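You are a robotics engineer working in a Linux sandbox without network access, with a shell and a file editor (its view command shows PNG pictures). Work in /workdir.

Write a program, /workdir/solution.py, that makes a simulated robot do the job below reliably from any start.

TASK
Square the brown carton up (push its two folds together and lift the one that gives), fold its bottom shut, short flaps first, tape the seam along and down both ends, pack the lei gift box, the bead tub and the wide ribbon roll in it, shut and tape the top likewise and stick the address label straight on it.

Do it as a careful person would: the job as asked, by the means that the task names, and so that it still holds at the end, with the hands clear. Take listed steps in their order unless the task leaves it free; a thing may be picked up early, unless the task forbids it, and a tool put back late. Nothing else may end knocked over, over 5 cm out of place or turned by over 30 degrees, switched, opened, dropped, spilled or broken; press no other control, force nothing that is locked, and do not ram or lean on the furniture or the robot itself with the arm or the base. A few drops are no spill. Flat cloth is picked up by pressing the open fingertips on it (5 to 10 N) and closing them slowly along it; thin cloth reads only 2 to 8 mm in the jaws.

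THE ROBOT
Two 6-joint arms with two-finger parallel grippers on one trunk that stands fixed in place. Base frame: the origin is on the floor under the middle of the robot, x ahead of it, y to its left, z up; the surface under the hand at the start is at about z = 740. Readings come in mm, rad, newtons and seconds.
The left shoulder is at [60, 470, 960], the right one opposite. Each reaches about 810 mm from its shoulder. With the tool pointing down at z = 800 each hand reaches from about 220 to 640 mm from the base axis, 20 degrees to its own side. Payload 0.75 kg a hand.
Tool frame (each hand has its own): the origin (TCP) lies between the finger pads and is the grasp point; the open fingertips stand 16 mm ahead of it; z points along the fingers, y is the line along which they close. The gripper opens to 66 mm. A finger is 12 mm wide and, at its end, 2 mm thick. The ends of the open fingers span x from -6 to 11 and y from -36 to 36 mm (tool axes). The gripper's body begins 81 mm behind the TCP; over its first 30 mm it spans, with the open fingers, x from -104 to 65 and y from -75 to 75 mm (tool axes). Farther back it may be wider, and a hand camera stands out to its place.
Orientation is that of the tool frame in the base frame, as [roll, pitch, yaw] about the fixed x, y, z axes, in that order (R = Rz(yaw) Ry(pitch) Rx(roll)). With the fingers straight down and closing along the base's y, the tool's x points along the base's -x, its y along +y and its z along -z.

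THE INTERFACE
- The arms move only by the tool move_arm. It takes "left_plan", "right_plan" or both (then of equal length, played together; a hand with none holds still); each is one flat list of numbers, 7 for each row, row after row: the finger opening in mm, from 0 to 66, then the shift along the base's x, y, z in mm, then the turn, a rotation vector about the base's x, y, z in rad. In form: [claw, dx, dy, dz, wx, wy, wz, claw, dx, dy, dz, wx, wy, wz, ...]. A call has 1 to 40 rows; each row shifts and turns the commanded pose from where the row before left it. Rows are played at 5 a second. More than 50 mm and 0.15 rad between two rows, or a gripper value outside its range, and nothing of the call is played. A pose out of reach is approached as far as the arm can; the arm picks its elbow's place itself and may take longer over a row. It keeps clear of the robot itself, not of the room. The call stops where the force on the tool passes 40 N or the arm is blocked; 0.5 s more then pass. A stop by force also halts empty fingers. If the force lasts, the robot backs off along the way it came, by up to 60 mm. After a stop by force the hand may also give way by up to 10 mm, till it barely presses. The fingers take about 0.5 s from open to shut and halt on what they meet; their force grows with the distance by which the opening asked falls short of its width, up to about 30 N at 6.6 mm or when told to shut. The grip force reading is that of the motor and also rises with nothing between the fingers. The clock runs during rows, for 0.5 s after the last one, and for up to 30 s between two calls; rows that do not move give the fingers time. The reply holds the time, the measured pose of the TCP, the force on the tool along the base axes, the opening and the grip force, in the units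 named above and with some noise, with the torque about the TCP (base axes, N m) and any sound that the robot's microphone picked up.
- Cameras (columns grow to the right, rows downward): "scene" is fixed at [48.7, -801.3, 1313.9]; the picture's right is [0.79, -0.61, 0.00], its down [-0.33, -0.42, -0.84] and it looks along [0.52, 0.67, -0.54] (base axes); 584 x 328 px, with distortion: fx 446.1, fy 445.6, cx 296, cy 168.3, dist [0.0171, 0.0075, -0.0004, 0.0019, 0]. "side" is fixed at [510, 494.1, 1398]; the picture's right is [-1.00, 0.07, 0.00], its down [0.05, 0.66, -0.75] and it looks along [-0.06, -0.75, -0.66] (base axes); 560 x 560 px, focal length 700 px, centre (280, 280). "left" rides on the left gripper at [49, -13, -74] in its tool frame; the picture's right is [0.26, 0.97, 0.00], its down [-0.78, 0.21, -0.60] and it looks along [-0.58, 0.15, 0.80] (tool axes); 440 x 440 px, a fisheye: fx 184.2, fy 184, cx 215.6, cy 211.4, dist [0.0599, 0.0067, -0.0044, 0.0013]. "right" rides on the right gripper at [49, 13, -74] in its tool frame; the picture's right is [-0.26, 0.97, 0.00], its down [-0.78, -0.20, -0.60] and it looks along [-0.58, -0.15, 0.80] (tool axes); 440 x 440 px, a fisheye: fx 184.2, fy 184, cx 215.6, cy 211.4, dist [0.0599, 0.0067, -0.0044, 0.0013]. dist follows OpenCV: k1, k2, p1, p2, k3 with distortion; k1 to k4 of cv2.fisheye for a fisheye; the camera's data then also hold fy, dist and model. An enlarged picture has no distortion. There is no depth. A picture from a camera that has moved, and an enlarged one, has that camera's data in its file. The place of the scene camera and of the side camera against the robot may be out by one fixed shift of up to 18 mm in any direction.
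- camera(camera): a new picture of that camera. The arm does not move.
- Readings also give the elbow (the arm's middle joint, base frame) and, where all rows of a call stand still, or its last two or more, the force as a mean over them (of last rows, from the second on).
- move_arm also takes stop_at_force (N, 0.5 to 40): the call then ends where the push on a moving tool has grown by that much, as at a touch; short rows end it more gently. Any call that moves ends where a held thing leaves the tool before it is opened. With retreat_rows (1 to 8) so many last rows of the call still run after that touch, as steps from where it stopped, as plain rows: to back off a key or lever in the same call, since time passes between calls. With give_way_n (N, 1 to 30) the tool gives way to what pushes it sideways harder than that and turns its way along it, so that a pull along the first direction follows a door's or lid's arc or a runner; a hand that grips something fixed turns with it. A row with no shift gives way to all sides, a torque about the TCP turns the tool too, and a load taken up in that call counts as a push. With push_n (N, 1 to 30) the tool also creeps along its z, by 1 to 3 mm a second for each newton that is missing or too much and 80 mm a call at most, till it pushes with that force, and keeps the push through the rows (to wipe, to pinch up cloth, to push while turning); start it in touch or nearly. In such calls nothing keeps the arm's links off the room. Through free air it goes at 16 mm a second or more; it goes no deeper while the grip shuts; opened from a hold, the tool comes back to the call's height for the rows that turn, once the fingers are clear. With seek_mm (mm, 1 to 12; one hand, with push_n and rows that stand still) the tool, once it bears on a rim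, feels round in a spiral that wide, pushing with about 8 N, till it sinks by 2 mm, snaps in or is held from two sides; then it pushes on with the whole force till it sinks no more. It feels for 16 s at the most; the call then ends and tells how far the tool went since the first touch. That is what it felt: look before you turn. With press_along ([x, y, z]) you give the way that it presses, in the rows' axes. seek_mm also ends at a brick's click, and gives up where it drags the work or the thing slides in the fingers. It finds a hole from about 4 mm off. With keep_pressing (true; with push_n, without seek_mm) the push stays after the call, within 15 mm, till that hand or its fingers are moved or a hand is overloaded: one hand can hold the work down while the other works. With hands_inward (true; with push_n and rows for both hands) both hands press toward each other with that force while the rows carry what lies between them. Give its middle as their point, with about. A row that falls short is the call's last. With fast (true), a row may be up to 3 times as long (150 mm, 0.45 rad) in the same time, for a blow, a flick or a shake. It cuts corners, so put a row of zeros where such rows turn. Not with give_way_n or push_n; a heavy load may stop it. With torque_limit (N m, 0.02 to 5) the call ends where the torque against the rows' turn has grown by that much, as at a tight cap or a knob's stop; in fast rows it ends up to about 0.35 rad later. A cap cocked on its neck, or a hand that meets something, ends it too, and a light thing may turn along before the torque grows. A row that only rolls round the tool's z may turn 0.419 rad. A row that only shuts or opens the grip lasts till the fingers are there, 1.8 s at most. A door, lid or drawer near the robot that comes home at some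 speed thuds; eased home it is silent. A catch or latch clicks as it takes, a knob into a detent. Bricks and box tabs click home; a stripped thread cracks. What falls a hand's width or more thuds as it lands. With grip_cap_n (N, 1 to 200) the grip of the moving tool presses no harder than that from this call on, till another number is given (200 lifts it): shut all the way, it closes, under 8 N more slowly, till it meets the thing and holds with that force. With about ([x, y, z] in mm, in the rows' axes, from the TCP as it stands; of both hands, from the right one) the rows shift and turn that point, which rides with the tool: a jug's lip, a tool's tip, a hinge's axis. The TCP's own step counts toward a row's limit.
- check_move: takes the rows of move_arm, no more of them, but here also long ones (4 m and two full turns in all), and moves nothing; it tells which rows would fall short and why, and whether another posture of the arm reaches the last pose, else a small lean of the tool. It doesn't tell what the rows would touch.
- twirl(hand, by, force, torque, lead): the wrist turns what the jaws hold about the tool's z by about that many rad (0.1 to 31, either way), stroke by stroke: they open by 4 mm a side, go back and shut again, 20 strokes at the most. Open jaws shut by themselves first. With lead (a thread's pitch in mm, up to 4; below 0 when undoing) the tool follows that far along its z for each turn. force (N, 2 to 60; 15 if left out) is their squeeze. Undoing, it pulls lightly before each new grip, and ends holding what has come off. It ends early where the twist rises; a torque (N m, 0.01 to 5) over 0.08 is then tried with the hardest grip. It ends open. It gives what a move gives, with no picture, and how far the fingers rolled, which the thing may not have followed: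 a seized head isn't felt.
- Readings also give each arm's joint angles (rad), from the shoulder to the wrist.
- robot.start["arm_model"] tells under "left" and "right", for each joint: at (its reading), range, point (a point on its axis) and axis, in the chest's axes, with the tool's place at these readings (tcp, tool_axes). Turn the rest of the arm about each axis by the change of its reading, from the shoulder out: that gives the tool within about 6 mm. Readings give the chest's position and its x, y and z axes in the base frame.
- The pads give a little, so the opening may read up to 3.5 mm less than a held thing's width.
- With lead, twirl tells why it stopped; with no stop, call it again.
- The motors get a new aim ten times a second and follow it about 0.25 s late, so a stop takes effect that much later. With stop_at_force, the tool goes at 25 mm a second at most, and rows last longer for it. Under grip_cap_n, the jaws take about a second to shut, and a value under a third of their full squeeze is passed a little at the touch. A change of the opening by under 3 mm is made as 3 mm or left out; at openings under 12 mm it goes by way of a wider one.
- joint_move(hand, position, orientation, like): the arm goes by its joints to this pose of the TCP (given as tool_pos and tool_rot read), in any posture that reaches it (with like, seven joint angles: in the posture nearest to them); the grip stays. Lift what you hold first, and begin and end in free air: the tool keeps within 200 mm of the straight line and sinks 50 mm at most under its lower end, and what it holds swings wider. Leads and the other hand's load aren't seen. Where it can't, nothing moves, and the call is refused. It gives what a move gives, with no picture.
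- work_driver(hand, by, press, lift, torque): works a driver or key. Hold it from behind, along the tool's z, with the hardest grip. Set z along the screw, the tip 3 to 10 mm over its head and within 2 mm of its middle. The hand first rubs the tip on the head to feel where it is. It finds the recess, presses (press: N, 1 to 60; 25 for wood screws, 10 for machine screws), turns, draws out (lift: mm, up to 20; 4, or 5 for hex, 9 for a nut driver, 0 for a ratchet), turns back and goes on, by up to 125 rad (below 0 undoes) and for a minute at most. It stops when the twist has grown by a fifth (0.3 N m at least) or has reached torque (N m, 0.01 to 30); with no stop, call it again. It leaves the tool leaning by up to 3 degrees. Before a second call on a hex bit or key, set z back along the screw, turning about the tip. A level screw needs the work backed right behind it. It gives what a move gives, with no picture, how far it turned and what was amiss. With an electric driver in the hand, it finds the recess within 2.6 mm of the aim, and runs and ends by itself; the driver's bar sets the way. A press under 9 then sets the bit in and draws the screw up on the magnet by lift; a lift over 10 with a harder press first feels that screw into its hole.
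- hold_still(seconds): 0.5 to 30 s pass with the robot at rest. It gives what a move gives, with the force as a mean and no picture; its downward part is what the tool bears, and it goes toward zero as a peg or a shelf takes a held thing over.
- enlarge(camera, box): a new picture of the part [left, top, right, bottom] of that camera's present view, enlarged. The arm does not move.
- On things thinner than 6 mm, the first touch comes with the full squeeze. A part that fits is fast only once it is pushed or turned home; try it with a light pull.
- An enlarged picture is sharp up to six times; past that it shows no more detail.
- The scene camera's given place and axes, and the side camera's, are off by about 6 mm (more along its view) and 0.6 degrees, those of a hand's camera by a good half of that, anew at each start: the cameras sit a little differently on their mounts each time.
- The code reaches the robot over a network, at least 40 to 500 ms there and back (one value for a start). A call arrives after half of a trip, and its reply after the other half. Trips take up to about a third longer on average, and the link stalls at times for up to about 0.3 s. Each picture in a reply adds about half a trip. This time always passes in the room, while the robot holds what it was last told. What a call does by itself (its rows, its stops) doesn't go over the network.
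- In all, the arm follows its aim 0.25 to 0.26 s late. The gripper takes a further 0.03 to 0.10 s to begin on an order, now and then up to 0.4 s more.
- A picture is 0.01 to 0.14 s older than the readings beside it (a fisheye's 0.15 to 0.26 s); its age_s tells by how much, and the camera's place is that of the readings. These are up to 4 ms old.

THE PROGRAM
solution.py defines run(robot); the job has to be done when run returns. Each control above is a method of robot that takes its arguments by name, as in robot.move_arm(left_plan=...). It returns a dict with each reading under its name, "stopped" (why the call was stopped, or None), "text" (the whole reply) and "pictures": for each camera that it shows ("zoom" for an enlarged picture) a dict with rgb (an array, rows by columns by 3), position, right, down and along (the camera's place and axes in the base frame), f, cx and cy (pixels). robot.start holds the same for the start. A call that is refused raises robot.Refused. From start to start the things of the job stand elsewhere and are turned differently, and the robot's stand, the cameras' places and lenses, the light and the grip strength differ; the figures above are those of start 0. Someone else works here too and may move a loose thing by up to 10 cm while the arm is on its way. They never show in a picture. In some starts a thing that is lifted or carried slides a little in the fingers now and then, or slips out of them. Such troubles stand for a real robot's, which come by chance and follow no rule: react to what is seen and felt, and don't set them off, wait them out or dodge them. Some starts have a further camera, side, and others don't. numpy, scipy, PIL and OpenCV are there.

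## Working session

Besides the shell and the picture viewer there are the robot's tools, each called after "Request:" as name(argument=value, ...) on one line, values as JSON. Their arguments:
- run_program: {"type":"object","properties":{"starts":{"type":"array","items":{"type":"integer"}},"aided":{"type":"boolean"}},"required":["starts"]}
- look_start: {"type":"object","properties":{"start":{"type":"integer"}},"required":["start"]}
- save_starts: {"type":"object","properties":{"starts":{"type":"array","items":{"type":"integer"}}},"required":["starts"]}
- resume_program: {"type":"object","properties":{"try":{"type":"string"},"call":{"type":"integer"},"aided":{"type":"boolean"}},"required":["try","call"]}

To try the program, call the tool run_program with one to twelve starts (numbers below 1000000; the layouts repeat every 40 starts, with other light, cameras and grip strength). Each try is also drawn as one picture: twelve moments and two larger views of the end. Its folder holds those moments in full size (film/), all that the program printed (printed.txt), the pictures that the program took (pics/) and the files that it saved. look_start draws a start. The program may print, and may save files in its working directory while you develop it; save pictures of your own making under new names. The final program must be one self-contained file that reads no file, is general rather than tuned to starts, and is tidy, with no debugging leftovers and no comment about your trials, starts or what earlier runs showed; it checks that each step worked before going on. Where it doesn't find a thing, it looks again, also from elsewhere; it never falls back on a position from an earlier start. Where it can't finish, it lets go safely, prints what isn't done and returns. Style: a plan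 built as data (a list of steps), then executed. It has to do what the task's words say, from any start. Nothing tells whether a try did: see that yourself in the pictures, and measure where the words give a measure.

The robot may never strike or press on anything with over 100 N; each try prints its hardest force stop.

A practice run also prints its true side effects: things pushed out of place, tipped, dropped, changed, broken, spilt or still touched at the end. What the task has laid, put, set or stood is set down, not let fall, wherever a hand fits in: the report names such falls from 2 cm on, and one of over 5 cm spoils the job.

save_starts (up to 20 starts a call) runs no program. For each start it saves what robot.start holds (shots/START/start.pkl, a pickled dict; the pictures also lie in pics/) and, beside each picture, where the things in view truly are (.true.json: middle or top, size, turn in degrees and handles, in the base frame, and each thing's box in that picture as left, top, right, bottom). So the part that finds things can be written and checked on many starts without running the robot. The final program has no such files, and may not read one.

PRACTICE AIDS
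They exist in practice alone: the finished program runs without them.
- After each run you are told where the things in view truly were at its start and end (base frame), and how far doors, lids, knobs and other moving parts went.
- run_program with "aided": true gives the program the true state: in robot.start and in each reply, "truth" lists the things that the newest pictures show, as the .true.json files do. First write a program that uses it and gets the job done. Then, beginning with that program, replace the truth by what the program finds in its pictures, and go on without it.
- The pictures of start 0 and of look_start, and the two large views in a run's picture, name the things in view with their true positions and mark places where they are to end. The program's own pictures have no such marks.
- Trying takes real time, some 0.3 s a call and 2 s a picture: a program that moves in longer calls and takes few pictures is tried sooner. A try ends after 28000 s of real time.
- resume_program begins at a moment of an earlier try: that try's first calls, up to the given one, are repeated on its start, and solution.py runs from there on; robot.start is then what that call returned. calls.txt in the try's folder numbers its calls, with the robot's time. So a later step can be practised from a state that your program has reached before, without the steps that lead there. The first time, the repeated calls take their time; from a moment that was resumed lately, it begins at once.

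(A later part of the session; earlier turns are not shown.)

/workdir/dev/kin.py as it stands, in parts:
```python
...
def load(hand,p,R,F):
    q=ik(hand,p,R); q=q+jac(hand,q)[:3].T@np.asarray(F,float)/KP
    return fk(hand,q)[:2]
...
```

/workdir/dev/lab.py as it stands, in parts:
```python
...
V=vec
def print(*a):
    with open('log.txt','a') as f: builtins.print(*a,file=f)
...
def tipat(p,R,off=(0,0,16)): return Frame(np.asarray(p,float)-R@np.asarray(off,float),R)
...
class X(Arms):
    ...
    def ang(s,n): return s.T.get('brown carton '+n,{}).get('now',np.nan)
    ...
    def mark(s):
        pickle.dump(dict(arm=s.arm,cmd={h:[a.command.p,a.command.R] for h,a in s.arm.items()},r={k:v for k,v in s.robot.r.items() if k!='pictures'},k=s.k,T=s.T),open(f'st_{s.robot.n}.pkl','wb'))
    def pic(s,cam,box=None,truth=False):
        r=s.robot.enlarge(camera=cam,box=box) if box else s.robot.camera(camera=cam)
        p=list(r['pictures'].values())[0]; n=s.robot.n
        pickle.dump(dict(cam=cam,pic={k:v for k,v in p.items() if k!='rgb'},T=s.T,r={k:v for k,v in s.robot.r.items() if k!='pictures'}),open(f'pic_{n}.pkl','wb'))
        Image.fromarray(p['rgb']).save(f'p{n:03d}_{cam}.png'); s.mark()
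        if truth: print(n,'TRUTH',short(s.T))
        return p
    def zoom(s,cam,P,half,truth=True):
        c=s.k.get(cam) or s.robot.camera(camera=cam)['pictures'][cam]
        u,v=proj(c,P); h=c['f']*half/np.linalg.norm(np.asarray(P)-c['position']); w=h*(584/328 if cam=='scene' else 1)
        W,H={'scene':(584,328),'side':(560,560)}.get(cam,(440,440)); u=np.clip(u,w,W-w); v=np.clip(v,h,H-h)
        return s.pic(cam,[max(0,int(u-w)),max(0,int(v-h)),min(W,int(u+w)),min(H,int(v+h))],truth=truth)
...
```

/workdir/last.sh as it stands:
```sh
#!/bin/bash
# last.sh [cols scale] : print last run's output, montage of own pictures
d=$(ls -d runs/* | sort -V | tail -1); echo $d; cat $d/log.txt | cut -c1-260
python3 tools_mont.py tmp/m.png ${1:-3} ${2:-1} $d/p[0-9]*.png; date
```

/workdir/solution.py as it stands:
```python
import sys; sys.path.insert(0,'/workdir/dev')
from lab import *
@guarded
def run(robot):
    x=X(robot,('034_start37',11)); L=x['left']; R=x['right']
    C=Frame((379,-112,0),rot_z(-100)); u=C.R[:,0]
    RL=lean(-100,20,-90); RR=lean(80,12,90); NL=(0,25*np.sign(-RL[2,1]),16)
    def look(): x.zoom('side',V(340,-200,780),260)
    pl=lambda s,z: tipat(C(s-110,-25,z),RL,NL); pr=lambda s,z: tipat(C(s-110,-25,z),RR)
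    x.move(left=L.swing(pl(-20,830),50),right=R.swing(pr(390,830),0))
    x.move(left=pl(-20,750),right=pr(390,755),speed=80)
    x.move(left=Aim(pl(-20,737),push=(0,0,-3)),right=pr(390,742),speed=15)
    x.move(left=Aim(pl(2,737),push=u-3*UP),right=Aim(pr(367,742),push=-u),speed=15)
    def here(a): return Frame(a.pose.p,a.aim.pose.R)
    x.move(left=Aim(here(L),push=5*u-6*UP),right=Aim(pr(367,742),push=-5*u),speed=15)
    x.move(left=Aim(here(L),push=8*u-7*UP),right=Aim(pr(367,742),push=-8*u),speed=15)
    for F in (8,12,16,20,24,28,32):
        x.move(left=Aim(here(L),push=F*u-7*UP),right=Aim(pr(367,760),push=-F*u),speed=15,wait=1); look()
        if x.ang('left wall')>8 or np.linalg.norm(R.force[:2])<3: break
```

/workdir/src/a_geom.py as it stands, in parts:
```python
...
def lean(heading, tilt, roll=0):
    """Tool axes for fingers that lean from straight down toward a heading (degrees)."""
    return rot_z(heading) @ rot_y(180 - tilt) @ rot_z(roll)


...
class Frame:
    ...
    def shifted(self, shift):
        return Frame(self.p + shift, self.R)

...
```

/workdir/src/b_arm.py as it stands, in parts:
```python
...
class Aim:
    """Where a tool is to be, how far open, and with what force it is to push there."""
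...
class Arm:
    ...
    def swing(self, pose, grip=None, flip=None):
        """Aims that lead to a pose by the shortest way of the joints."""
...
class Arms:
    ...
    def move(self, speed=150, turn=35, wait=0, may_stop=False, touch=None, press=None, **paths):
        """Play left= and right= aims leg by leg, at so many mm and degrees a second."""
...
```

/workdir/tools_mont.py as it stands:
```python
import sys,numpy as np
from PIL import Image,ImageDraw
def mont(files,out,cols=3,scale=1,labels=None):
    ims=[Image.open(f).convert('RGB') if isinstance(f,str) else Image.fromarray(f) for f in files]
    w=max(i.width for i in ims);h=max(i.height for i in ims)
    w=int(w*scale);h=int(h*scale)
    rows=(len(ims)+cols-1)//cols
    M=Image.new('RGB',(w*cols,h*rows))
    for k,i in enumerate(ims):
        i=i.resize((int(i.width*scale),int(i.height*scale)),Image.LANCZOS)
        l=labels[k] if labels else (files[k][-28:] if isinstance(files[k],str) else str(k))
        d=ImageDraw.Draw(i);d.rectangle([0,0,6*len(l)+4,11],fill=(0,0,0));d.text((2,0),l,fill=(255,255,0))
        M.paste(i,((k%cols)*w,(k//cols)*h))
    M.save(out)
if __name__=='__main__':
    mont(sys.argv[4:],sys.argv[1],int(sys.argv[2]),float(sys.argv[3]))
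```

Request:
resume_program(try="034_start37", call=11, aided=true)

```text
start 37: the program ran to its end; ended at 50 s after 17 calls; force stops 1, the hardest at 40 N; side effects: none; picture: runs/035_start37/film.png
truly, at the start (base frame, mm): brown carton middle [450.0, -117.0, 742.0], turned -90.0 degrees; lei gift box middle [335.0, 249.0, 763.0], turned 91.0 degrees; brown carton inside top [406.0, -117.0, 818.0], turned -90.0 degrees; bead tub middle [410.0, 205.0, 767.0], turned 89.0 degrees; wide ribbon roll middle [411.0, 287.0, 764.0], turned 79.0 degrees; address label middle [535.0, 173.0, 815.0], turned -70.0 degrees; brown carton left bottom flap middle [365.0, -82.0, 748.0], turned to 0.0 degrees (shut 90.0, open 0.0); brown carton front bottom flap middle [361.0, -117.0, 742.0], turned to 0.0 degrees (shut 90.0, open 0.0); brown carton left wall middle [450.0, -81.0, 748.0], turned to 2.0 degrees (shut 90.0, open 0.0); order tray middle [375.0, 248.0, 746.0], turned 89.0 degrees; brown carton back bottom flap middle [362.0, -267.0, 751.0], turned to 0.0 degrees (shut 90.0, open 0.0); brown carton left top flap middle [535.0, -81.0, 748.0], turned to 0.0 degrees (shut 90.0, open 0.0); label feeder middle [559.0, 182.0, 777.0], turned -70.0 degrees; brown carton front top flap middle [539.0, -116.0, 742.0], turned to 0.0 degrees (shut 90.0, open 0.0); brown carton back wall middle [451.0, -266.0, 751.0], turned to 178.0 degrees (shut 90.0, open 0.0); brown carton right bottom flap middle [366.0, -302.0, 744.0], turned to -0.0 degrees (shut 90.0, open 0.0)
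truly, at the end (base frame, mm): brown carton middle [387.0, -115.0, 742.0], turned -101.0 degrees; lei gift box middle [335.0, 249.0, 763.0], turned 91.0 degrees; brown carton inside top [343.0, -106.0, 819.0], turned -101.0 degrees; bead tub middle [410.0, 205.0, 767.0], turned 89.0 degrees; wide ribbon roll middle [411.0, 287.0, 764.0], turned 79.0 degrees; address label middle [535.0, 173.0, 815.0], turned -70.0 degrees; brown carton left wall middle [394.0, -81.0, 748.0], turned to 2.0 degrees (shut 90.0, open 0.0); brown carton left bottom flap middle [311.0, -64.0, 748.0], turned to 0.0 degrees (shut 90.0, open 0.0); brown carton right bottom flap middle [267.0, -280.0, 744.0], turned to -0.0 degrees (shut 90.0, open 0.0); brown carton front bottom flap middle [300.0, -98.0, 742.0], turned to -0.0 degrees (shut 90.0, open 0.0); brown carton back wall middle [358.0, -262.0, 751.0], turned to 178.0 degrees (shut 90.0, open 0.0); brown carton left top flap middle [477.0, -97.0, 748.0], turned to 0.0 degrees (shut 90.0, open 0.0); brown carton right top flap middle [434.0, -313.0, 744.0], turned to -0.0 degrees (shut 90.0, open 0.0); brown carton back bottom flap middle [271.0, -245.0, 751.0], turned to 0.1 degrees (shut 90.0, open 0.0); brown carton front top flap middle [474.0, -132.0, 742.0], turned to -0.0 degrees (shut 90.0, open 0.0); brown carton back top flap middle [445.0, -279.0, 751.0], turned to 0.1 degrees (shut 90.0, open 0.0)
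truly, parts that move: brown carton left bottom flap turns from 90 (shut) to 0 (open) degrees: 0 at the start, 0 to 0 on the way, 0 at the end; brown carton front bottom flap turns from 90 (shut) to 0 (open) degrees: 0 at the start, 0 to 0 on the way, -0 at the end; brown carton left wall turns from 90 (shut) to 0 (open) degrees: 2 at the start, 2 to 2 on the way, 2 at the end; brown carton back bottom flap turns from 90 (shut) to 0 (open) degrees: 0 at the start, 0 to 0.1 on the way, 0.1 at the end; brown carton left top flap turns from 90 (shut) to 0 (open) degrees: 0 at the start, 0 to 0 on the way, 0 at the end; brown carton front top flap turns from 90 (shut) to 0 (open) degrees: 0 at the start, 0 to 0 on the way, -0 at the end; brown carton back wall turns from 90 (shut) to 0 (open) degrees: 178 at the start, 178 to 178 on the way, 178 at the end; brown carton right bottom flap turns from 90 (shut) to 0 (open) degrees: -0 at the start, -0 to -0 on the way, -0 at the end
```

```bash
cd /workdir; ./last.sh 4 0.5
```

```text
runs/035_start37
12 t31 l tip[374.7  -2.6 841.2] e[1.8 0.3 2.6] F[-1.9  2.2 -0.2] w50.0
12 t31 r tip[ 307.8 -382.3  832.2] e[2.  1.1 2.1] F[ 2.3  0.  -1.8] w0.0
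13 t33 l tip[374.3  -2.7 762. ] e[1.3 0.2 3.4] F[0.5 0.5 1.2] w50.0
13 t33 r tip[ 305.6 -383.2  758.1] e[-0.3  0.2  3. ] F[0.8 0.4 1.5] w0.0
14 t35 l tip[372.2  -0.3 744.3] e[-0.7  2.4 -1.2] F[-1.3  2.6  5.8] w50.0
14 t35 r tip[ 304.5 -383.6  743.5] e[-1.3 -0.2  1.4] F[-1.2  0.5  1.5] w0.0
15 t37 l tip[370.5 -20.5 744. ] e[ 1.5  3.8 -1.5] F[-4.   7.4  4.2] w50.2
15 t37 r tip[ 309.3 -362.6  744.4] e[-0.5 -1.9  2.3] F[-2.6 -2.9  2.9] w0.0
16 t38 l tip[370.7 -20.5 744.1] e[0.1 0.1 0. ] F[-0.9  8.4 15.8] w50.6
16 t38 r tip[ 310.  -362.2  744.2] e[ 0.2 -1.5  2.1] F[-3.6 -9.7  0.2] w0.0
17 t39 l tip[370.7 -20.6 744.1] e[ 0.  -0.1  0. ] F[-1.6 14.  16.4] w51.0
17 t39 r tip[ 310.2 -362.4  744.2] e[ 0.4 -1.7  2.1] F[ -3.3 -10.3   0. ] w0.0
18 t41 l tip[370.7 -20.7 744.2] e[ 0.  -0.1  0.1] F[-3.3 14.2 16.2] w51.2
18 t41 r tip[ 309.8 -362.3  760.9] e[ 0.1 -1.6  0.8] F[ -1.7 -10.8  -2.5] w0.0
19 TRUTH wl=2 wr=2 carton[379, -112, 747] y-100 t3
20 t43 l tip[370.7 -21.2 744.2] e[ 0.  -0.4  0. ] F[-2.4 18.4 14.2] w52.0
20 t43 r tip[ 311.1 -362.6  762.1] e[ 1.3 -1.9  2. ] F[ -3.1 -16.4  -1.1] w0.0
21 TRUTH wl=2 wr=2 carton[380, -112, 747] y-100 t3
22 t45 l tip[373.7 -22.3 744.6] e[ 2.8 -1.1  0.4] F[ 0.7 23.4  6.4] w52.8
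22 t45 r tip[ 311.9 -362.7  762.4] e[ 2.  -2.   2.3] F[ -3.1 -20.9  -0.6] w0.0
23 TRUTH wl=2 wr=2 carton[383, -112, 747] y-101 t3
24 t47 l tip[376.3 -22.8 744.5] e[ 2.5 -0.5 -0.1] F[-3.9 33.9 13.7] w53.6
24 t47 r tip[ 312.3 -362.7  762.6] e[ 2.4 -2.   2.5] F[ -4.2 -27.5   0.9] w0.0
25 TRUTH wl=2 wr=2 carton[384, -113, 747] y-101 t3
TROUBLE a move ended early: stopped in row 2 (left hand): the force on the tool passed its limit at 40 N (the readings
27 TRUTH wl=2 wr=2 carton[387, -115, 742] y-101 t0
28 t49 l tip[380.9 -23.6 745.9] e[0. 0. 0.] F[ 1.8 -1.7 -0.2] w53.6
28 t49 r tip[ 312.6 -363.9  762.8] e[0. 0. 0.] F[ 1.3  1.  -0.3] w0.0
ENDED a move ended early: stopped in row 2 (left hand): the force on the tool passed its limit at 40 N (th
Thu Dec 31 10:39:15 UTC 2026
```

```bash
cd /workdir
cp runs/033_start37/solution.py solution.py; sed -i 's/lean(-35,33,/lean(-45,20,/g; s/RR=lean(0,0,0)/RR=lean(0,0,90)/; s/(450,-280,/(490,-205,/g' solution.py; sed -i "s/\[150,170,290,310\]/[180,140,260,220]/g" solution.py; python3 dev/mock.py
```

```text
mock ok
```

Request:
resume_program(try="029_start37", call=6, aided=true)

```text
start 37: the program ran to its end; ended at 41 s after 13 calls; force stops 0; side effects: order carton back top is still touched; order carton front bottom is still touched; picture: runs/036_start37/film.png
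truly, at the start (base frame, mm): brown carton middle [450.0, -117.0, 742.0], turned -90.0 degrees; lei gift box middle [335.0, 249.0, 763.0], turned 91.0 degrees; brown carton inside top [406.0, -117.0, 818.0], turned -90.0 degrees; bead tub middle [410.0, 205.0, 767.0], turned 89.0 degrees; wide ribbon roll middle [411.0, 287.0, 764.0], turned 79.0 degrees; address label middle [535.0, 173.0, 815.0], turned -70.0 degrees; brown carton left bottom flap middle [365.0, -82.0, 748.0], turned to 0.0 degrees (shut 90.0, open 0.0); brown carton front bottom flap middle [361.0, -117.0, 742.0], turned to 0.0 degrees (shut 90.0, open 0.0); brown carton left wall middle [450.0, -81.0, 748.0], turned to 2.0 degrees (shut 90.0, open 0.0); order tray middle [375.0, 248.0, 746.0], turned 89.0 degrees; brown carton back bottom flap middle [362.0, -267.0, 751.0], turned to 0.0 degrees (shut 90.0, open 0.0); brown carton left top flap middle [535.0, -81.0, 748.0], turned to 0.0 degrees (shut 90.0, open 0.0); label feeder middle [559.0, 182.0, 777.0], turned -70.0 degrees; brown carton front top flap middle [539.0, -116.0, 742.0], turned to 0.0 degrees (shut 90.0, open 0.0); brown carton back wall middle [451.0, -266.0, 751.0], turned to 178.0 degrees (shut 90.0, open 0.0); brown carton right bottom flap middle [366.0, -302.0, 744.0], turned to -0.0 degrees (shut 90.0, open 0.0)
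truly, at the end (base frame, mm): brown carton middle [451.0, -116.0, 742.0], turned -90.0 degrees; lei gift box middle [335.0, 249.0, 763.0], turned 91.0 degrees; brown carton inside top [406.0, -116.0, 818.0], turned -90.0 degrees; bead tub middle [410.0, 205.0, 767.0], turned 89.0 degrees; wide ribbon roll middle [411.0, 287.0, 764.0], turned 79.0 degrees; address label middle [535.0, 173.0, 815.0], turned -70.0 degrees; brown carton left bottom flap middle [366.0, -82.0, 748.0], turned to 0.4 degrees (shut 90.0, open 0.0); brown carton back wall middle [452.0, -266.0, 751.0], turned to 178.0 degrees (shut 90.0, open 0.0); brown carton front bottom flap middle [362.0, -117.0, 742.0], turned to -0.0 degrees (shut 90.0, open 0.0); brown carton back top flap middle [541.0, -266.0, 751.0], turned to 0.5 degrees (shut 90.0, open 0.0); brown carton right wall middle [452.0, -301.0, 744.0], turned to 2.0 degrees (shut 90.0, open 0.0); brown carton front top flap middle [540.0, -116.0, 742.0], turned to 0.0 degrees (shut 90.0, open 0.0); brown carton right top flap middle [537.0, -301.0, 744.0], turned to -0.1 degrees (shut 90.0, open 0.0); brown carton left wall middle [451.0, -81.0, 748.0], turned to 2.0 degrees (shut 90.0, open 0.0); brown carton left top flap middle [536.0, -81.0, 748.0], turned to 0.0 degrees (shut 90.0, open 0.0); brown carton back bottom flap middle [363.0, -267.0, 751.0], turned to 0.0 degrees (shut 90.0, open 0.0)
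truly, parts that move: brown carton left bottom flap turns from 90 (shut) to 0 (open) degrees: 0 at the start, 0 to 0.4 on the way, 0.4 at the end; brown carton front bottom flap turns from 90 (shut) to 0 (open) degrees: 0 at the start, 0 to 0 on the way, -0 at the end; brown carton left wall turns from 90 (shut) to 0 (open) degrees: 2 at the start, 2 to 2 on the way, 2 at the end; brown carton back bottom flap turns from 90 (shut) to 0 (open) degrees: 0 at the start, 0 to 0 on the way, 0 at the end; brown carton left top flap turns from 90 (shut) to 0 (open) degrees: 0 at the start, 0 to 0 on the way, 0 at the end; brown carton front top flap turns from 90 (shut) to 0 (open) degrees: 0 at the start, 0 to 0 on the way, 0 at the end; brown carton back wall turns from 90 (shut) to 0 (open) degrees: 178 at the start, 178 to 178 on the way, 178 at the end; brown carton right bottom flap turns from 90 (shut) to 0 (open) degrees: -0 at the start, -0 to -0 on the way, -0 at the end
```

```bash
cd /workdir; ./last.sh 4 0.6
```

```text
runs/036_start37
8 t27 l tip[301.9 -66.6 803.2] e[ 1.9 -1.5  3.2] F[-0.3  2.9  0.9] w0.0
8 t27 r tip[ 489.2 -204.1  852.5] e[-0.8  1.   2.5] F[-3.2 -0.7  0.6] w59.8
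9 t29 l tip[302.1 -66.1 758.5] e[ 2.1 -1.   3.5] F[ 0.3 -0.5  1.4] w0.0
9 t29 r tip[ 490.  -203.4  763.9] e[-0.1  1.6  3.9] F[0.6 0.2 1. ] w59.8
10 t30 r tip[ 486.7 -205.7  752.3] e[-3.2 -0.6  0.3] F[-1.5 -1.5 15.7] w59.2
11 t32 l tip[300.2 -62.3 737.8] e[ 0.3  2.5 -0.1] F[-2.3  4.9  9. ] w0.0
13 t34 l tip[300.5 -65.5 743.6] e[ 0.5 -0.5  0.3] F[ 1.3 -2.7 -2.8] w0.0
14 t35 l tip[300.6 -65.9 744.1] e[ 0.6 -0.9  0.8] F[ 1.6 -3.  -3. ] w0.0
15 t36 l tip[301.2 -65.3 744.5] e[ 1.2 -0.3  1.2] F[ 2.6 -4.7 -2. ] w0.0
16 t37 l tip[300.8 -64.5 743.6] e[0.8 0.5 0.3] F[ 2.9 -5.2 -2.2] w0.0
17 t39 l tip[322.1 -65.  742.8] e[-3.8  0.  -0.4] F[-3.8  5.6 -0.1] w0.0
18 t41 l tip[322.8 -64.3 741. ] e[0.7 0.6 3.2] F[-2.5 -0.1  9.5] w0.0
h 5.5 d 3.1430288876663326
19 TRUTH wl=2 wr=2 carton[451, -116, 742] y-90 t0
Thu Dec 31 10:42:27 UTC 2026
```

View /workdir/tmp/m.png

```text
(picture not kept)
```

```bash
cd /workdir
cat > solution.py <<'E'
import sys; sys.path.insert(0,'/workdir/dev')
from lab import *
@guarded
def run(robot):
    x=X(robot,('036_start37',19)); L=x['left']; R=x['right']
    RR=lean(90,48,90); N=(0,25*np.sign(-RR[2,1]),16)
    def look(): x.zoom('side',V(420,-190,800),260)
    x.move(left=Aim(push=(2,0,-10)),right=R.aim.pose.shifted(80*UP))
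    x.move(right=R.swing(tipat((420,-392,800),RR,N),50))
    x.move(right=tipat((420,-392,752),RR,N),speed=60); x.move(right=tipat((420,-392,730),RR,N),speed=10,touch=5); z0=R.pose(N)[2]; print('z0',z0)
    def arc(a,F=1.5):
        c,s=np.cos(np.radians(a)),np.sin(np.radians(a))
        return Aim(tipat((420,-226-143*c-3*s,z0+3+143*s-3*c),RR,N),push=(0,F,0))
    x.move(right=Aim(tipat((420,-369,z0),RR,N),push=(0,1.5,0)),speed=15); x.mark()
    x.move(right=[arc(a) for a in (5,10,15,20)],speed=25); look()
    x.move(right=[arc(a) for a in range(25,51,5)],speed=40); look()
    x.move(right=[arc(a) for a in range(55,91,5)],speed=40); look()
    x.move(right=[arc(a,0) for a in range(90,59,-5)],speed=40); look()
    x.move(right=[arc(a,0) for a in range(60,29,-5)],speed=40); look()
    x.move(right=[arc(a) for a in range(30,116,5)],speed=60); look()
    x.move(right=[arc(a,0) for a in range(110,39,-5)],speed=60); look()
E
python3 dev/mock.py
```

```text
mock ok
```

Request:
resume_program(try="036_start37", call=19, aided=true)

```text
start 37: the program ran to its end; ended at 84 s after 19 calls; force stops 0; side effects: none; picture: runs/037_start37/film.png
truly, at the start (base frame, mm): brown carton middle [450.0, -117.0, 742.0], turned -90.0 degrees; lei gift box middle [335.0, 249.0, 763.0], turned 91.0 degrees; brown carton inside top [406.0, -117.0, 818.0], turned -90.0 degrees; bead tub middle [410.0, 205.0, 767.0], turned 89.0 degrees; wide ribbon roll middle [411.0, 287.0, 764.0], turned 79.0 degrees; address label middle [535.0, 173.0, 815.0], turned -70.0 degrees; brown carton left bottom flap middle [365.0, -82.0, 748.0], turned to 0.0 degrees (shut 90.0, open 0.0); brown carton front bottom flap middle [361.0, -117.0, 742.0], turned to 0.0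 degrees (shut 90.0, open 0.0); brown carton left wall middle [450.0, -81.0, 748.0], turned to 2.0 degrees (shut 90.0, open 0.0); order tray middle [375.0, 248.0, 746.0], turned 89.0 degrees; brown carton back bottom flap middle [362.0, -267.0, 751.0], turned to 0.0 degrees (shut 90.0, open 0.0); brown carton left top flap middle [535.0, -81.0, 748.0], turned to 0.0 degrees (shut 90.0, open 0.0); label feeder middle [559.0, 182.0, 777.0], turned -70.0 degrees; brown carton front top flap middle [539.0, -116.0, 742.0], turned to 0.0 degrees (shut 90.0, open 0.0); brown carton back wall middle [451.0, -266.0, 751.0], turned to 178.0 degrees (shut 90.0, open 0.0); brown carton right bottom flap middle [366.0, -302.0, 744.0], turned to -0.0 degrees (shut 90.0, open 0.0)
truly, at the end (base frame, mm): brown carton middle [459.0, -92.0, 742.0], turned -88.0 degrees; lei gift box middle [335.0, 249.0, 763.0], turned 91.0 degrees; brown carton inside top [414.0, -94.0, 818.0], turned -88.0 degrees; bead tub middle [410.0, 205.0, 767.0], turned 89.0 degrees; wide ribbon roll middle [411.0, 287.0, 764.0], turned 79.0 degrees; address label middle [535.0, 173.0, 815.0], turned -70.0 degrees; brown carton left bottom flap middle [373.0, -60.0, 748.0], turned to 0.4 degrees (shut 90.0, open 0.0); brown carton front bottom flap middle [370.0, -95.0, 742.0], turned to 0.0 degrees (shut 90.0, open 0.0); brown carton left wall middle [458.0, -57.0, 748.0], turned to 2.0 degrees (shut 90.0, open 0.0); brown carton right wall middle [465.0, -277.0, 744.0], turned to 2.0 degrees (shut 90.0, open 0.0); brown carton right bottom flap middle [380.0, -280.0, 744.0], turned to -0.0 degrees (shut 90.0, open 0.0); brown carton back wall middle [464.0, -242.0, 751.0], turned to 178.0 degrees (shut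 90.0, open 0.0); brown carton back bottom flap middle [375.0, -245.0, 751.0], turned to 0.4 degrees (shut 90.0, open 0.0); brown carton right top flap middle [550.0, -275.0, 744.0], turned to 0.2 degrees (shut 90.0, open 0.0); brown carton back top flap middle [552.0, -239.0, 751.0], turned to 0.2 degrees (shut 90.0, open 0.0); brown carton left top flap middle [543.0, -55.0, 749.0], turned to -0.9 degrees (shut 90.0, open 0.0)
truly, parts that move: brown carton left bottom flap turns from 90 (shut) to 0 (open) degrees: 0 at the start, 0 to 0.5 on the way, 0.4 at the end; brown carton front bottom flap turns from 90 (shut) to 0 (open) degrees: 0 at the start, -0.1 to 0 on the way, 0 at the end; brown carton left wall turns from 90 (shut) to 0 (open) degrees: 2 at the start, 2 to 2 on the way, 2 at the end; brown carton back bottom flap turns from 90 (shut) to 0 (open) degrees: 0 at the start, 0 to 0.4 on the way, 0.4 at the end; brown carton left top flap turns from 90 (shut) to 0 (open) degrees: 0 at the start, -0.9 to 0 on the way, -0.9 at the end; brown carton front top flap turns from 90 (shut) to 0 (open) degrees: 0 at the start, 0 to 0.5 on the way, 0.5 at the end; brown carton back wall turns from 90 (shut) to 0 (open) degrees: 178 at the start, 178 to 178 on the way, 178 at the end; brown carton right bottom flap turns from 90 (shut) to 0 (open) degrees: -0 at the start, -0 to -0 on the way, -0 at the end
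```

```bash
cd /workdir; ./last.sh 4 0.6
```

```text
runs/037_start37
20 t42 l tip[322.6 -64.3 741. ] e[0.5 0.6 3.2] F[-1.6 -0.9 16.5] w0.0
20 t42 r tip[ 489.2 -204.1  834.8] e[-0.9  0.9  2.8] F[ 1.1  0.1 -2.7] w59.8
21 t48 r tip[ 420.4 -374.8  821.2] e[0.4 0.4 2.5] F[ 3.5 -0.4 -2.2] w49.8
22 t50 r tip[ 419.3 -375.3  774. ] e[-0.7 -0.1  3.3] F[-2.6 -0.2  2.4] w49.8
23 t53 r tip[ 420.  -375.9  758.7] e[0. 0. 0.] F[-0.8 -0.1  4.7] w49.2
z0 739.97487936266
24 t55 r tip[ 425.4 -352.1  764.3] e[5.2 0.2 5.7] F[ 3.1 -1.9 -2.8] w49.8
25 t58 r tip[ 427.  -348.7  812.8] e[ 6.6 -4.   5.2] F[ 5.1 -2.8 -3.4] w50.2
26 TRUTH wl=2 wr=2 carton[449, -112, 784] y-88 t17
27 t62 r tip[ 422.7 -300.2  875.3] e[2.7 3.3 6.1] F[-0.2  0.4 -1.8] w49.8
28 TRUTH wl=2 wr=2 carton[459, -92, 742] y-88 t0
29 t66 r tip[ 423.4 -208.9  910.4] e[3.3 3.4 5.8] F[-2.5 -1.1  1.9] w49.8
30 TRUTH wl=2 wr=2 carton[459, -92, 742] y-88 t0
31 t70 r tip[ 425.4 -281.6  890.5] e[5.2 1.8 6.6] F[ 0.9 -0.5  1.2] w49.8
32 TRUTH wl=2 wr=2 carton[459, -92, 742] y-88 t0
33 t74 r tip[ 425.  -333.2  837. ] e[4.8 1.4 6.5] F[0.9 0.1 0.5] w49.8
34 TRUTH wl=2 wr=2 carton[459, -92, 742] y-88 t0
35 t79 r tip[ 423.5 -148.   898.8] e[3.4 3.5 6.4] F[-2.  -1.5  1.2] w49.8
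36 TRUTH wl=2 wr=2 carton[459, -92, 742] y-88 t0
37 t83 r tip[ 425.8 -320.1  857.5] e[5.7 0.6 6.3] F[-0.2  1.1  0.7] w49.8
38 TRUTH wl=2 wr=2 carton[459, -92, 742] y-88 t0
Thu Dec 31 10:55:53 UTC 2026
```

View /workdir/tmp/m.png

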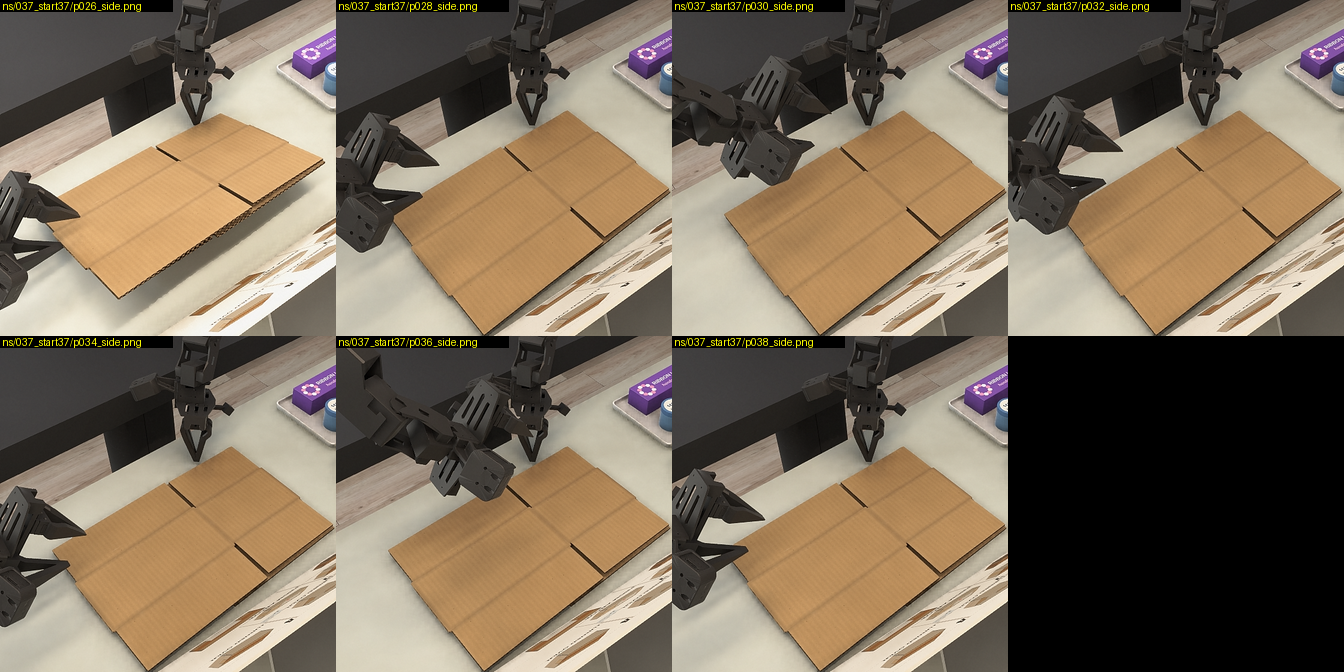

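```bash
cd /workdir; grep -l "wl=1[0-9] " runs/*/log.txt; d=$(dirname $(grep -l "wl=1[0-9] " runs/*/log.txt | head -1)); tail -n +3 $d/solution.py | cut -c1-200; cut -c1-170 $d/log.txt | head -24
```

```text
runs/017_start37/log.txt
def run(robot):
    x=X(robot,('016_start37',27))
    RR=tool(90,45,90)
    x.go(right=(tip(V(350,-356,733),RR),),v=4)
    def arc(a,r=130): return (tip(V(350,-227-r*np.cos(rad(a)),737+150*np.sin(rad(a))),RR),)
    x.go(right=[arc(a) for a in range(1,9,1)]); x.pic('side',truth=True)
    x.go(right=[arc(a) for a in range(9,16,1)]); x.pic('side',truth=True); x.mark()
    x.go(right=[arc(a) for a in range(16,30,1)]); x.pic('side',truth=True); x.mark()
    x.go(right=[arc(a) for a in range(28,0,-3)]); x.pic('side',truth=True)
28 t46 r p[ 350.7 -375.4  753.7] e[ 0.7 -8.1  9.4] er[ 0.9 -0.4 -1.3] F[-1.7 -6.3  2.1] w0.0 g25.5
29 t48 r p[ 350.3 -374.3  771.7] e[ 0.3 -7.3  2.5] er[ 0.7  0.2 -1.6] F[ 1.7 -4.1 -3.5] w0.0 g25.2
30 TRUTH Bb=0 Bf=0 Bl=0 Br=0 Tf=0 Tl=0 Tr=0 wb=171 wl=9 wr=9 ('carton', [450.0, -115.0, 742.0], -89.0, 0)
31 t51 r p[ 350.  -370.9  788.9] e[ 0.  -7.   1.8] er[ 0.7  0.3 -1.5] F[ 2.2 -3.6 -4. ] w0.0 g25.7
32 TRUTH Bb=0 Bf=0 Bl=0 Br=1 Tf=0 Tl=0 Tr=0 wb=163 wl=16 wr=16 ('carton', [450.0, -115.0, 742.0], -89.0, 0)
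MARK  32
33 t55 r p[ 352.2 -367.4  819.7] e[  2.2 -15.4  -1.3] er[ 0.   0.5 -2.8] F[  3.4  -8.4 -10.2] w0.0 g25.6
34 TRUTH Bb=-12 Bf=-3 Bl=4 Br=0 Tf=1 Tl=0 Tr=0 wb=162 wl=17 wr=17 ('carton', [452.0, -112.0, 746.0], -89.0, 2)
MARK  34
35 t58 r p[ 348.3 -372.8  760.7] e[-1.7 -4.5  9.8] er[ 1.  -0.2 -1.1] F[-2.6 -4.2  7.2] w0.0 g25.2
36 TRUTH Bb=-2 Bf=0 Bl=0 Tb=0 Tf=0 Tl=0 Tr=0 wb=178 wl=2 wr=2 ('carton', [452.0, -112.0, 742.0], -89.0, 0)
```

```bash
cd /workdir
sed -i 's/(420,-3/(340,-3/g; s/(420,-226-143\*c/(340,-226-140*c/; s/+143\*s/+140*s/; s/-369,z0/-367,z0/' solution.py; sed -i 's/^    x.move(right=\[arc(a) for a in range(25,51,5)\]/    if x.ang("left wall")<8: return\n&/' solution.py; python3 dev/mock.py
```

```text
mock ok
```

Request:
resume_program(try="036_start37", call=19, aided=true)

```text
start 37: the program ran to its end; ended at 59 s after 7 calls; force stops 0; side effects: order carton left bottom is still touched; order carton front bottom is still touched; picture: runs/038_start37/film.png
truly, at the start (base frame, mm): brown carton middle [450.0, -117.0, 742.0], turned -90.0 degrees; lei gift box middle [335.0, 249.0, 763.0], turned 91.0 degrees; brown carton inside top [406.0, -117.0, 818.0], turned -90.0 degrees; bead tub middle [410.0, 205.0, 767.0], turned 89.0 degrees; wide ribbon roll middle [411.0, 287.0, 764.0], turned 79.0 degrees; address label middle [535.0, 173.0, 815.0], turned -70.0 degrees; brown carton left bottom flap middle [365.0, -82.0, 748.0], turned to 0.0 degrees (shut 90.0, open 0.0); brown carton front bottom flap middle [361.0, -117.0, 742.0], turned to 0.0 degrees (shut 90.0, open 0.0); brown carton left wall middle [450.0, -81.0, 748.0], turned to 2.0 degrees (shut 90.0, open 0.0); order tray middle [375.0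, 248.0, 746.0], turned 89.0 degrees; brown carton back bottom flap middle [362.0, -267.0, 751.0], turned to 0.0 degrees (shut 90.0, open 0.0); brown carton left top flap middle [535.0, -81.0, 748.0], turned to 0.0 degrees (shut 90.0, open 0.0); label feeder middle [559.0, 182.0, 777.0], turned -70.0 degrees; brown carton front top flap middle [539.0, -116.0, 742.0], turned to 0.0 degrees (shut 90.0, open 0.0); brown carton back wall middle [451.0, -266.0, 751.0], turned to 178.0 degrees (shut 90.0, open 0.0); brown carton right bottom flap middle [366.0, -302.0, 744.0], turned to -0.0 degrees (shut 90.0, open 0.0)
truly, at the end (base frame, mm): brown carton middle [451.0, -116.0, 742.0], turned -90.0 degrees; lei gift box middle [335.0, 249.0, 763.0], turned 91.0 degrees; brown carton inside top [407.0, -117.0, 819.0], turned -90.0 degrees; bead tub middle [410.0, 205.0, 767.0], turned 89.0 degrees; wide ribbon roll middle [411.0, 287.0, 764.0], turned 79.0 degrees; address label middle [535.0, 173.0, 815.0], turned -70.0 degrees; brown carton left bottom flap middle [366.0, -82.0, 748.0], turned to 0.4 degrees (shut 90.0, open 0.0); brown carton front bottom flap middle [362.0, -117.0, 742.0], turned to -0.0 degrees (shut 90.0, open 0.0); brown carton right bottom flap middle [367.0, -302.0, 744.0], turned to -0.0 degrees (shut 90.0, open 0.0); brown carton back bottom flap middle [363.0, -267.0, 751.0], turned to -0.9 degrees (shut 90.0, open 0.0); brown carton left wall middle [451.0, -81.0, 748.0], turned to 2.0 degrees (shut 90.0, open 0.0); brown carton right wall middle [452.0, -302.0, 744.0], turned to 2.0 degrees (shut 90.0, open 0.0); brown carton back wall middle [452.0, -266.0, 751.0], turned to 178.0 degrees (shut 90.0, open 0.0); brown carton right top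 flap middle [537.0, -301.0, 744.0], turned to -0.1 degrees (shut 90.0, open 0.0); brown carton left top flap middle [536.0, -81.0, 748.0], turned to 0.0 degrees (shut 90.0, open 0.0); brown carton back top flap middle [541.0, -266.0, 751.0], turned to 0.5 degrees (shut 90.0, open 0.0)
truly, parts that move: brown carton left bottom flap turns from 90 (shut) to 0 (open) degrees: 0 at the start, 0 to 0.4 on the way, 0.4 at the end; brown carton front bottom flap turns from 90 (shut) to 0 (open) degrees: 0 at the start, 0 to 0 on the way, -0 at the end; brown carton left wall turns from 90 (shut) to 0 (open) degrees: 2 at the start, 2 to 2 on the way, 2 at the end; brown carton back bottom flap turns from 90 (shut) to 0 (open) degrees: 0 at the start, -0.9 to 0 on the way, -0.9 at the end; brown carton left top flap turns from 90 (shut) to 0 (open) degrees: 0 at the start, 0 to 0 on the way, 0 at the end; brown carton front top flap turns from 90 (shut) to 0 (open) degrees: 0 at the start, 0 to 0 on the way, 0 at the end; brown carton back wall turns from 90 (shut) to 0 (open) degrees: 178 at the start, 178 to 178 on the way, 178 at the end; brown carton right bottom flap turns from 90 (shut) to 0 (open) degrees: -0 at the start, -0 to -0 on the way, -0 at the end
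```

```bash
cd /workdir; ./last.sh 4 0.6
```

```text
runs/038_start37
20 t42 l tip[322.9 -64.2 740.9] e[0.8 0.7 3.1] F[-1.1 -1.5 16.4] w0.0
20 t42 r tip[ 489.2 -204.4  835.1] e[-0.8  0.6  3.1] F[ 0.6  0.2 -2.9] w59.8
21 t49 r tip[ 340.7 -373.9  820.9] e[0.7 1.4 2.3] F[ 2.1  0.2 -1.7] w49.8
22 t50 r tip[ 339.4 -374.   773.5] e[-0.6  1.2  2.8] F[-1.4  0.4  2.1] w49.8
23 t53 r tip[ 340.3 -374.6  760.3] e[0. 0. 0.] F[-0.3 -0.5  5. ] w49.0
z0 741.560453261905
24 t56 r tip[ 343.8 -349.5  765. ] e[3.7 0.7 4.8] F[ 2.8 -0.7 -2.6] w49.8
25 t59 r tip[ 342.7 -340.7  812.9] e[2.7 1.1 4.6] F[ 2.8 -1.  -2.6] w49.8
26 TRUTH wl=2 wr=2 carton[451, -116, 742] y-90 t0
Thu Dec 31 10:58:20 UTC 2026
```

View /workdir/tmp/m.png

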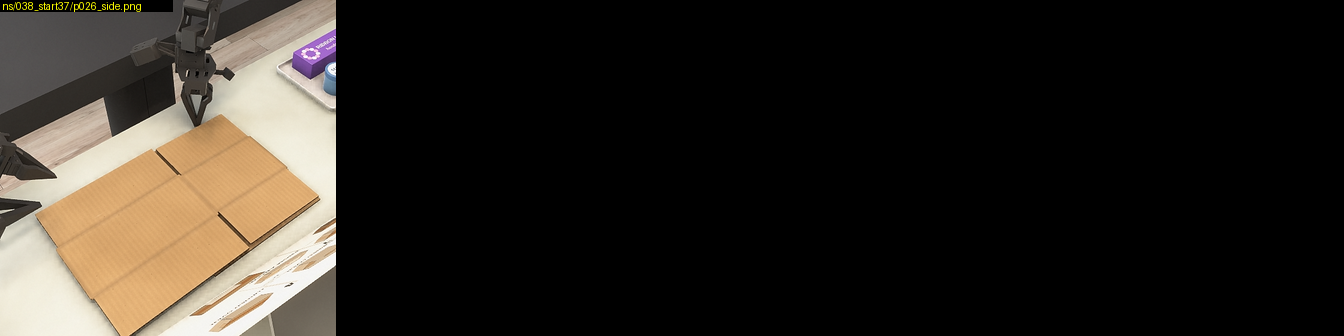

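```bash
cd /workdir; cat > solution.py <<'E'
import sys; sys.path.insert(0,'/workdir/dev')
from lab import *
@guarded
def run(robot):
    x=X(robot,('038_start37',26)); L=x['left']; R=x['right']
    RR=lean(90,48,90); N=(0,25*np.sign(-RR[2,1]),16); z0=739
    def look(): x.zoom('side',V(420,-190,800),260)
    def arc(a,F=2):
        c,s=np.cos(np.radians(a)),np.sin(np.radians(a))
        return Aim(tipat((345,-218-140*c-3*s,z0+3+140*s-3*c),RR,N),push=(0,F,0))
    x.move(right=[tipat((345,-385,780),RR,N),tipat((345,-385,748),RR,N)],speed=60)
    x.move(right=[Aim(tipat((345,y,z0),RR,N),push=(0,1.5,-2)) for y in(-385,-360)],speed=15); x.pic('right',[170,120,330,280])
    x.move(right=[arc(a) for a in (5,10,15,20)],speed=25); look()
    if x.ang("left wall")<8: return
    x.move(right=[arc(a) for a in range(25,51,5)],speed=40); look()
    if x.ang("left wall")<30: return
    x.move(right=[arc(a) for a in range(55,91,5)],speed=40); look()
    x.move(right=[arc(a,0) for a in range(90,59,-5)],speed=40); look()
    x.move(right=[arc(a,0) for a in range(60,29,-5)],speed=40); look()
    x.move(right=[arc(a) for a in range(30,116,5)],speed=60); look()
    x.move(right=[arc(a,0) for a in range(110,39,-5)],speed=60); look()
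E
python3 dev/mock.py
```

```text
mock ok
```

Request:
resume_program(try="038_start37", call=26, aided=true)

```text
start 37: the program ran to its end; ended at 68 s after 5 calls; force stops 0; side effects: order carton right bottom is still touched; order carton front bottom is still touched; order carton left bottom is still touched; picture: runs/039_start37/film.png
truly, at the start (base frame, mm): brown carton middle [450.0, -117.0, 742.0], turned -90.0 degrees; lei gift box middle [335.0, 249.0, 763.0], turned 91.0 degrees; brown carton inside top [406.0, -117.0, 818.0], turned -90.0 degrees; bead tub middle [410.0, 205.0, 767.0], turned 89.0 degrees; wide ribbon roll middle [411.0, 287.0, 764.0], turned 79.0 degrees; address label middle [535.0, 173.0, 815.0], turned -70.0 degrees; brown carton left bottom flap middle [365.0, -82.0, 748.0], turned to 0.0 degrees (shut 90.0, open 0.0); brown carton front bottom flap middle [361.0, -117.0, 742.0], turned to 0.0 degrees (shut 90.0, open 0.0); brown carton left wall middle [450.0, -81.0, 748.0], turned to 2.0 degrees (shut 90.0, open 0.0); order tray middle [375.0, 248.0, 746.0], turned 89.0 degrees; brown carton back bottom flap middle [362.0, -267.0, 751.0], turned to 0.0 degrees (shut 90.0, open 0.0); brown carton left top flap middle [535.0, -81.0, 748.0], turned to 0.0 degrees (shut 90.0, open 0.0); label feeder middle [559.0, 182.0, 777.0], turned -70.0 degrees; brown carton front top flap middle [539.0, -116.0, 742.0], turned to 0.0 degrees (shut 90.0, open 0.0); brown carton back wall middle [451.0, -266.0, 751.0], turned to 178.0 degrees (shut 90.0, open 0.0); brown carton right bottom flap middle [366.0, -302.0, 744.0], turned to -0.0 degrees (shut 90.0, open 0.0)
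truly, at the end (base frame, mm): brown carton middle [453.0, -114.0, 754.0], turned -90.0 degrees; lei gift box middle [335.0, 249.0, 763.0], turned 91.0 degrees; brown carton inside top [409.0, -106.0, 831.0], turned -90.0 degrees; bead tub middle [410.0, 205.0, 767.0], turned 89.0 degrees; wide ribbon roll middle [411.0, 287.0, 764.0], turned 79.0 degrees; address label middle [535.0, 173.0, 815.0], turned -70.0 degrees; brown carton left bottom flap middle [368.0, -78.0, 761.0], turned to 2.2 degrees (shut 90.0, open 0.0); brown carton front bottom flap middle [364.0, -114.0, 754.0], turned to -1.7 degrees (shut 90.0, open 0.0); brown carton right bottom flap middle [369.0, -297.0, 783.0], turned to 1.9 degrees (shut 90.0, open 0.0); brown carton back bottom flap middle [365.0, -261.0, 790.0], turned to -1.4 degrees (shut 90.0, open 0.0); brown carton right wall middle [454.0, -297.0, 781.0], turned to 5.9 degrees (shut 90.0, open 0.0); brown carton left wall middle [452.0, -77.0, 762.0], turned to 5.9 degrees (shut 90.0, open 0.0); brown carton back wall middle [454.0, -260.0, 789.0], turned to 174.1 degrees (shut 90.0, open 0.0); brown carton right top flap middle [539.0, -296.0, 780.0], turned to -0.1 degrees (shut 90.0, open 0.0); brown carton back top flap middle [543.0, -260.0, 787.0], turned to 0.5 degrees (shut 90.0, open 0.0); brown carton left top flap middle [537.0, -77.0, 761.0], turned to 0.0 degrees (shut 90.0, open 0.0)
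truly, parts that move: brown carton left bottom flap turns from 90 (shut) to 0 (open) degrees: 0 at the start, 0 to 2.2 on the way, 2.2 at the end; brown carton front bottom flap turns from 90 (shut) to 0 (open) degrees: 0 at the start, -1.7 to 0 on the way, -1.7 at the end; brown carton left wall turns from 90 (shut) to 0 (open) degrees: 2 at the start, 2 to 5.9 on the way, 5.9 at the end; brown carton back bottom flap turns from 90 (shut) to 0 (open) degrees: 0 at the start, -1.4 to 0 on the way, -1.4 at the end; brown carton left top flap turns from 90 (shut) to 0 (open) degrees: 0 at the start, 0 to 0 on the way, 0 at the end; brown carton front top flap turns from 90 (shut) to 0 (open) degrees: 0 at the start, 0 to 0 on the way, 0 at the end; brown carton back wall turns from 90 (shut) to 0 (open) degrees: 178 at the start, 174.1 to 178 on the way, 174.1 at the end; brown carton right bottom flap turns from 90 (shut) to 0 (open) degrees: -0 at the start, -0 to 1.9 on the way, 1.9 at the end
```

```bash
cd /workdir; ./last.sh 4 0.6
```

```text
runs/039_start37
27 t61 r tip[ 348.6 -368.5  771. ] e[ 3.5 -0.2  4.4] F[-1.7  0.3  1.7] w49.8
28 t64 r tip[ 348.8 -345.3  760.8] e[ 3.7 -2.   3.2] F[ 1.1 -2.   0.9] w49.6
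30 t68 r tip[ 350.6 -339.8  809.6] e[ 5.4 -6.   4. ] F[ 2.7 -5.2 -4.2] w50.4
31 TRUTH Bf=-1.7 Bl=2.2 Br=1.9 wl=5.9 wr=5.9 carton[453, -114, 754] y-90 t6
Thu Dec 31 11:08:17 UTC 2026
```

View /workdir/tmp/m.png

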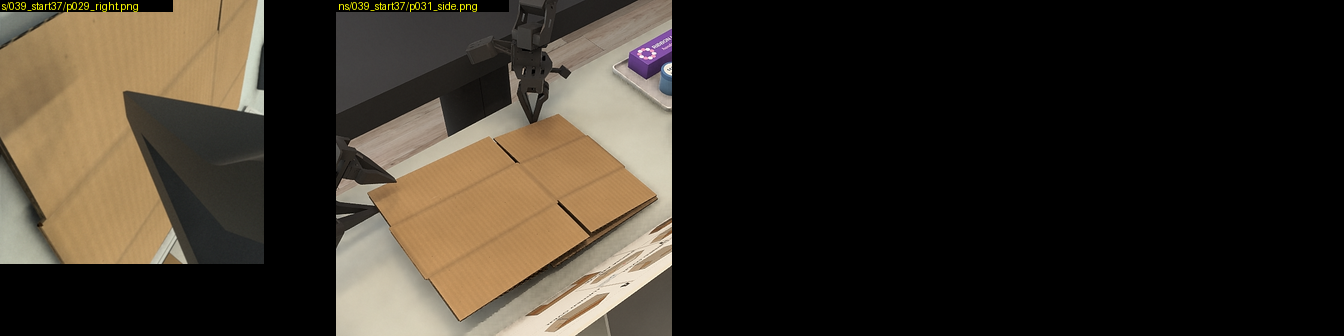

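```bash
cd /workdir; python3 - <<'E'
import pickle
for f in ('038_start37/pic_26','039_start37/pic_29','039_start37/pic_31','037_start37/pic_26','017_start37/pic_30','017_start37/pic_32','017_start37/pic_34'):
    r=pickle.load(open(f'runs/{f}.pkl','rb'))['r']; print(f,[r[k] for k in('left_tool_pos','left_force','right_force')])
E
```

```text
038_start37/pic_26 [[318.9, -60.7, 756.2], [-1.3, 0.2, 0.2], [2.8, -1.0, -2.6]]
039_start37/pic_29 [[318.9, -60.7, 756.2], [0.2, 0.2, 0.6], [1.1, -2.0, 0.9]]
039_start37/pic_31 [[319.7, -60.7, 760.7], [-4.3, 8.7, 11.7], [2.7, -5.2, -4.2]]
037_start37/pic_26 [[318.0, -61.3, 758.4], [-2.7, 4.3, 4.9], [5.1, -2.8, -3.4]]
017_start37/pic_30 [[345.1, -126.0, 779.7], [0.7, -5.2, 15.8], [1.7, -4.1, -3.5]]
017_start37/pic_32 [[345.2, -126.0, 779.7], [0.5, -4.6, 14.8], [2.2, -3.6, -4.0]]
017_start37/pic_34 [[346.7, -124.4, 782.8], [-3.4, 4.3, 21.4], [3.4, -8.4, -10.2]]
```

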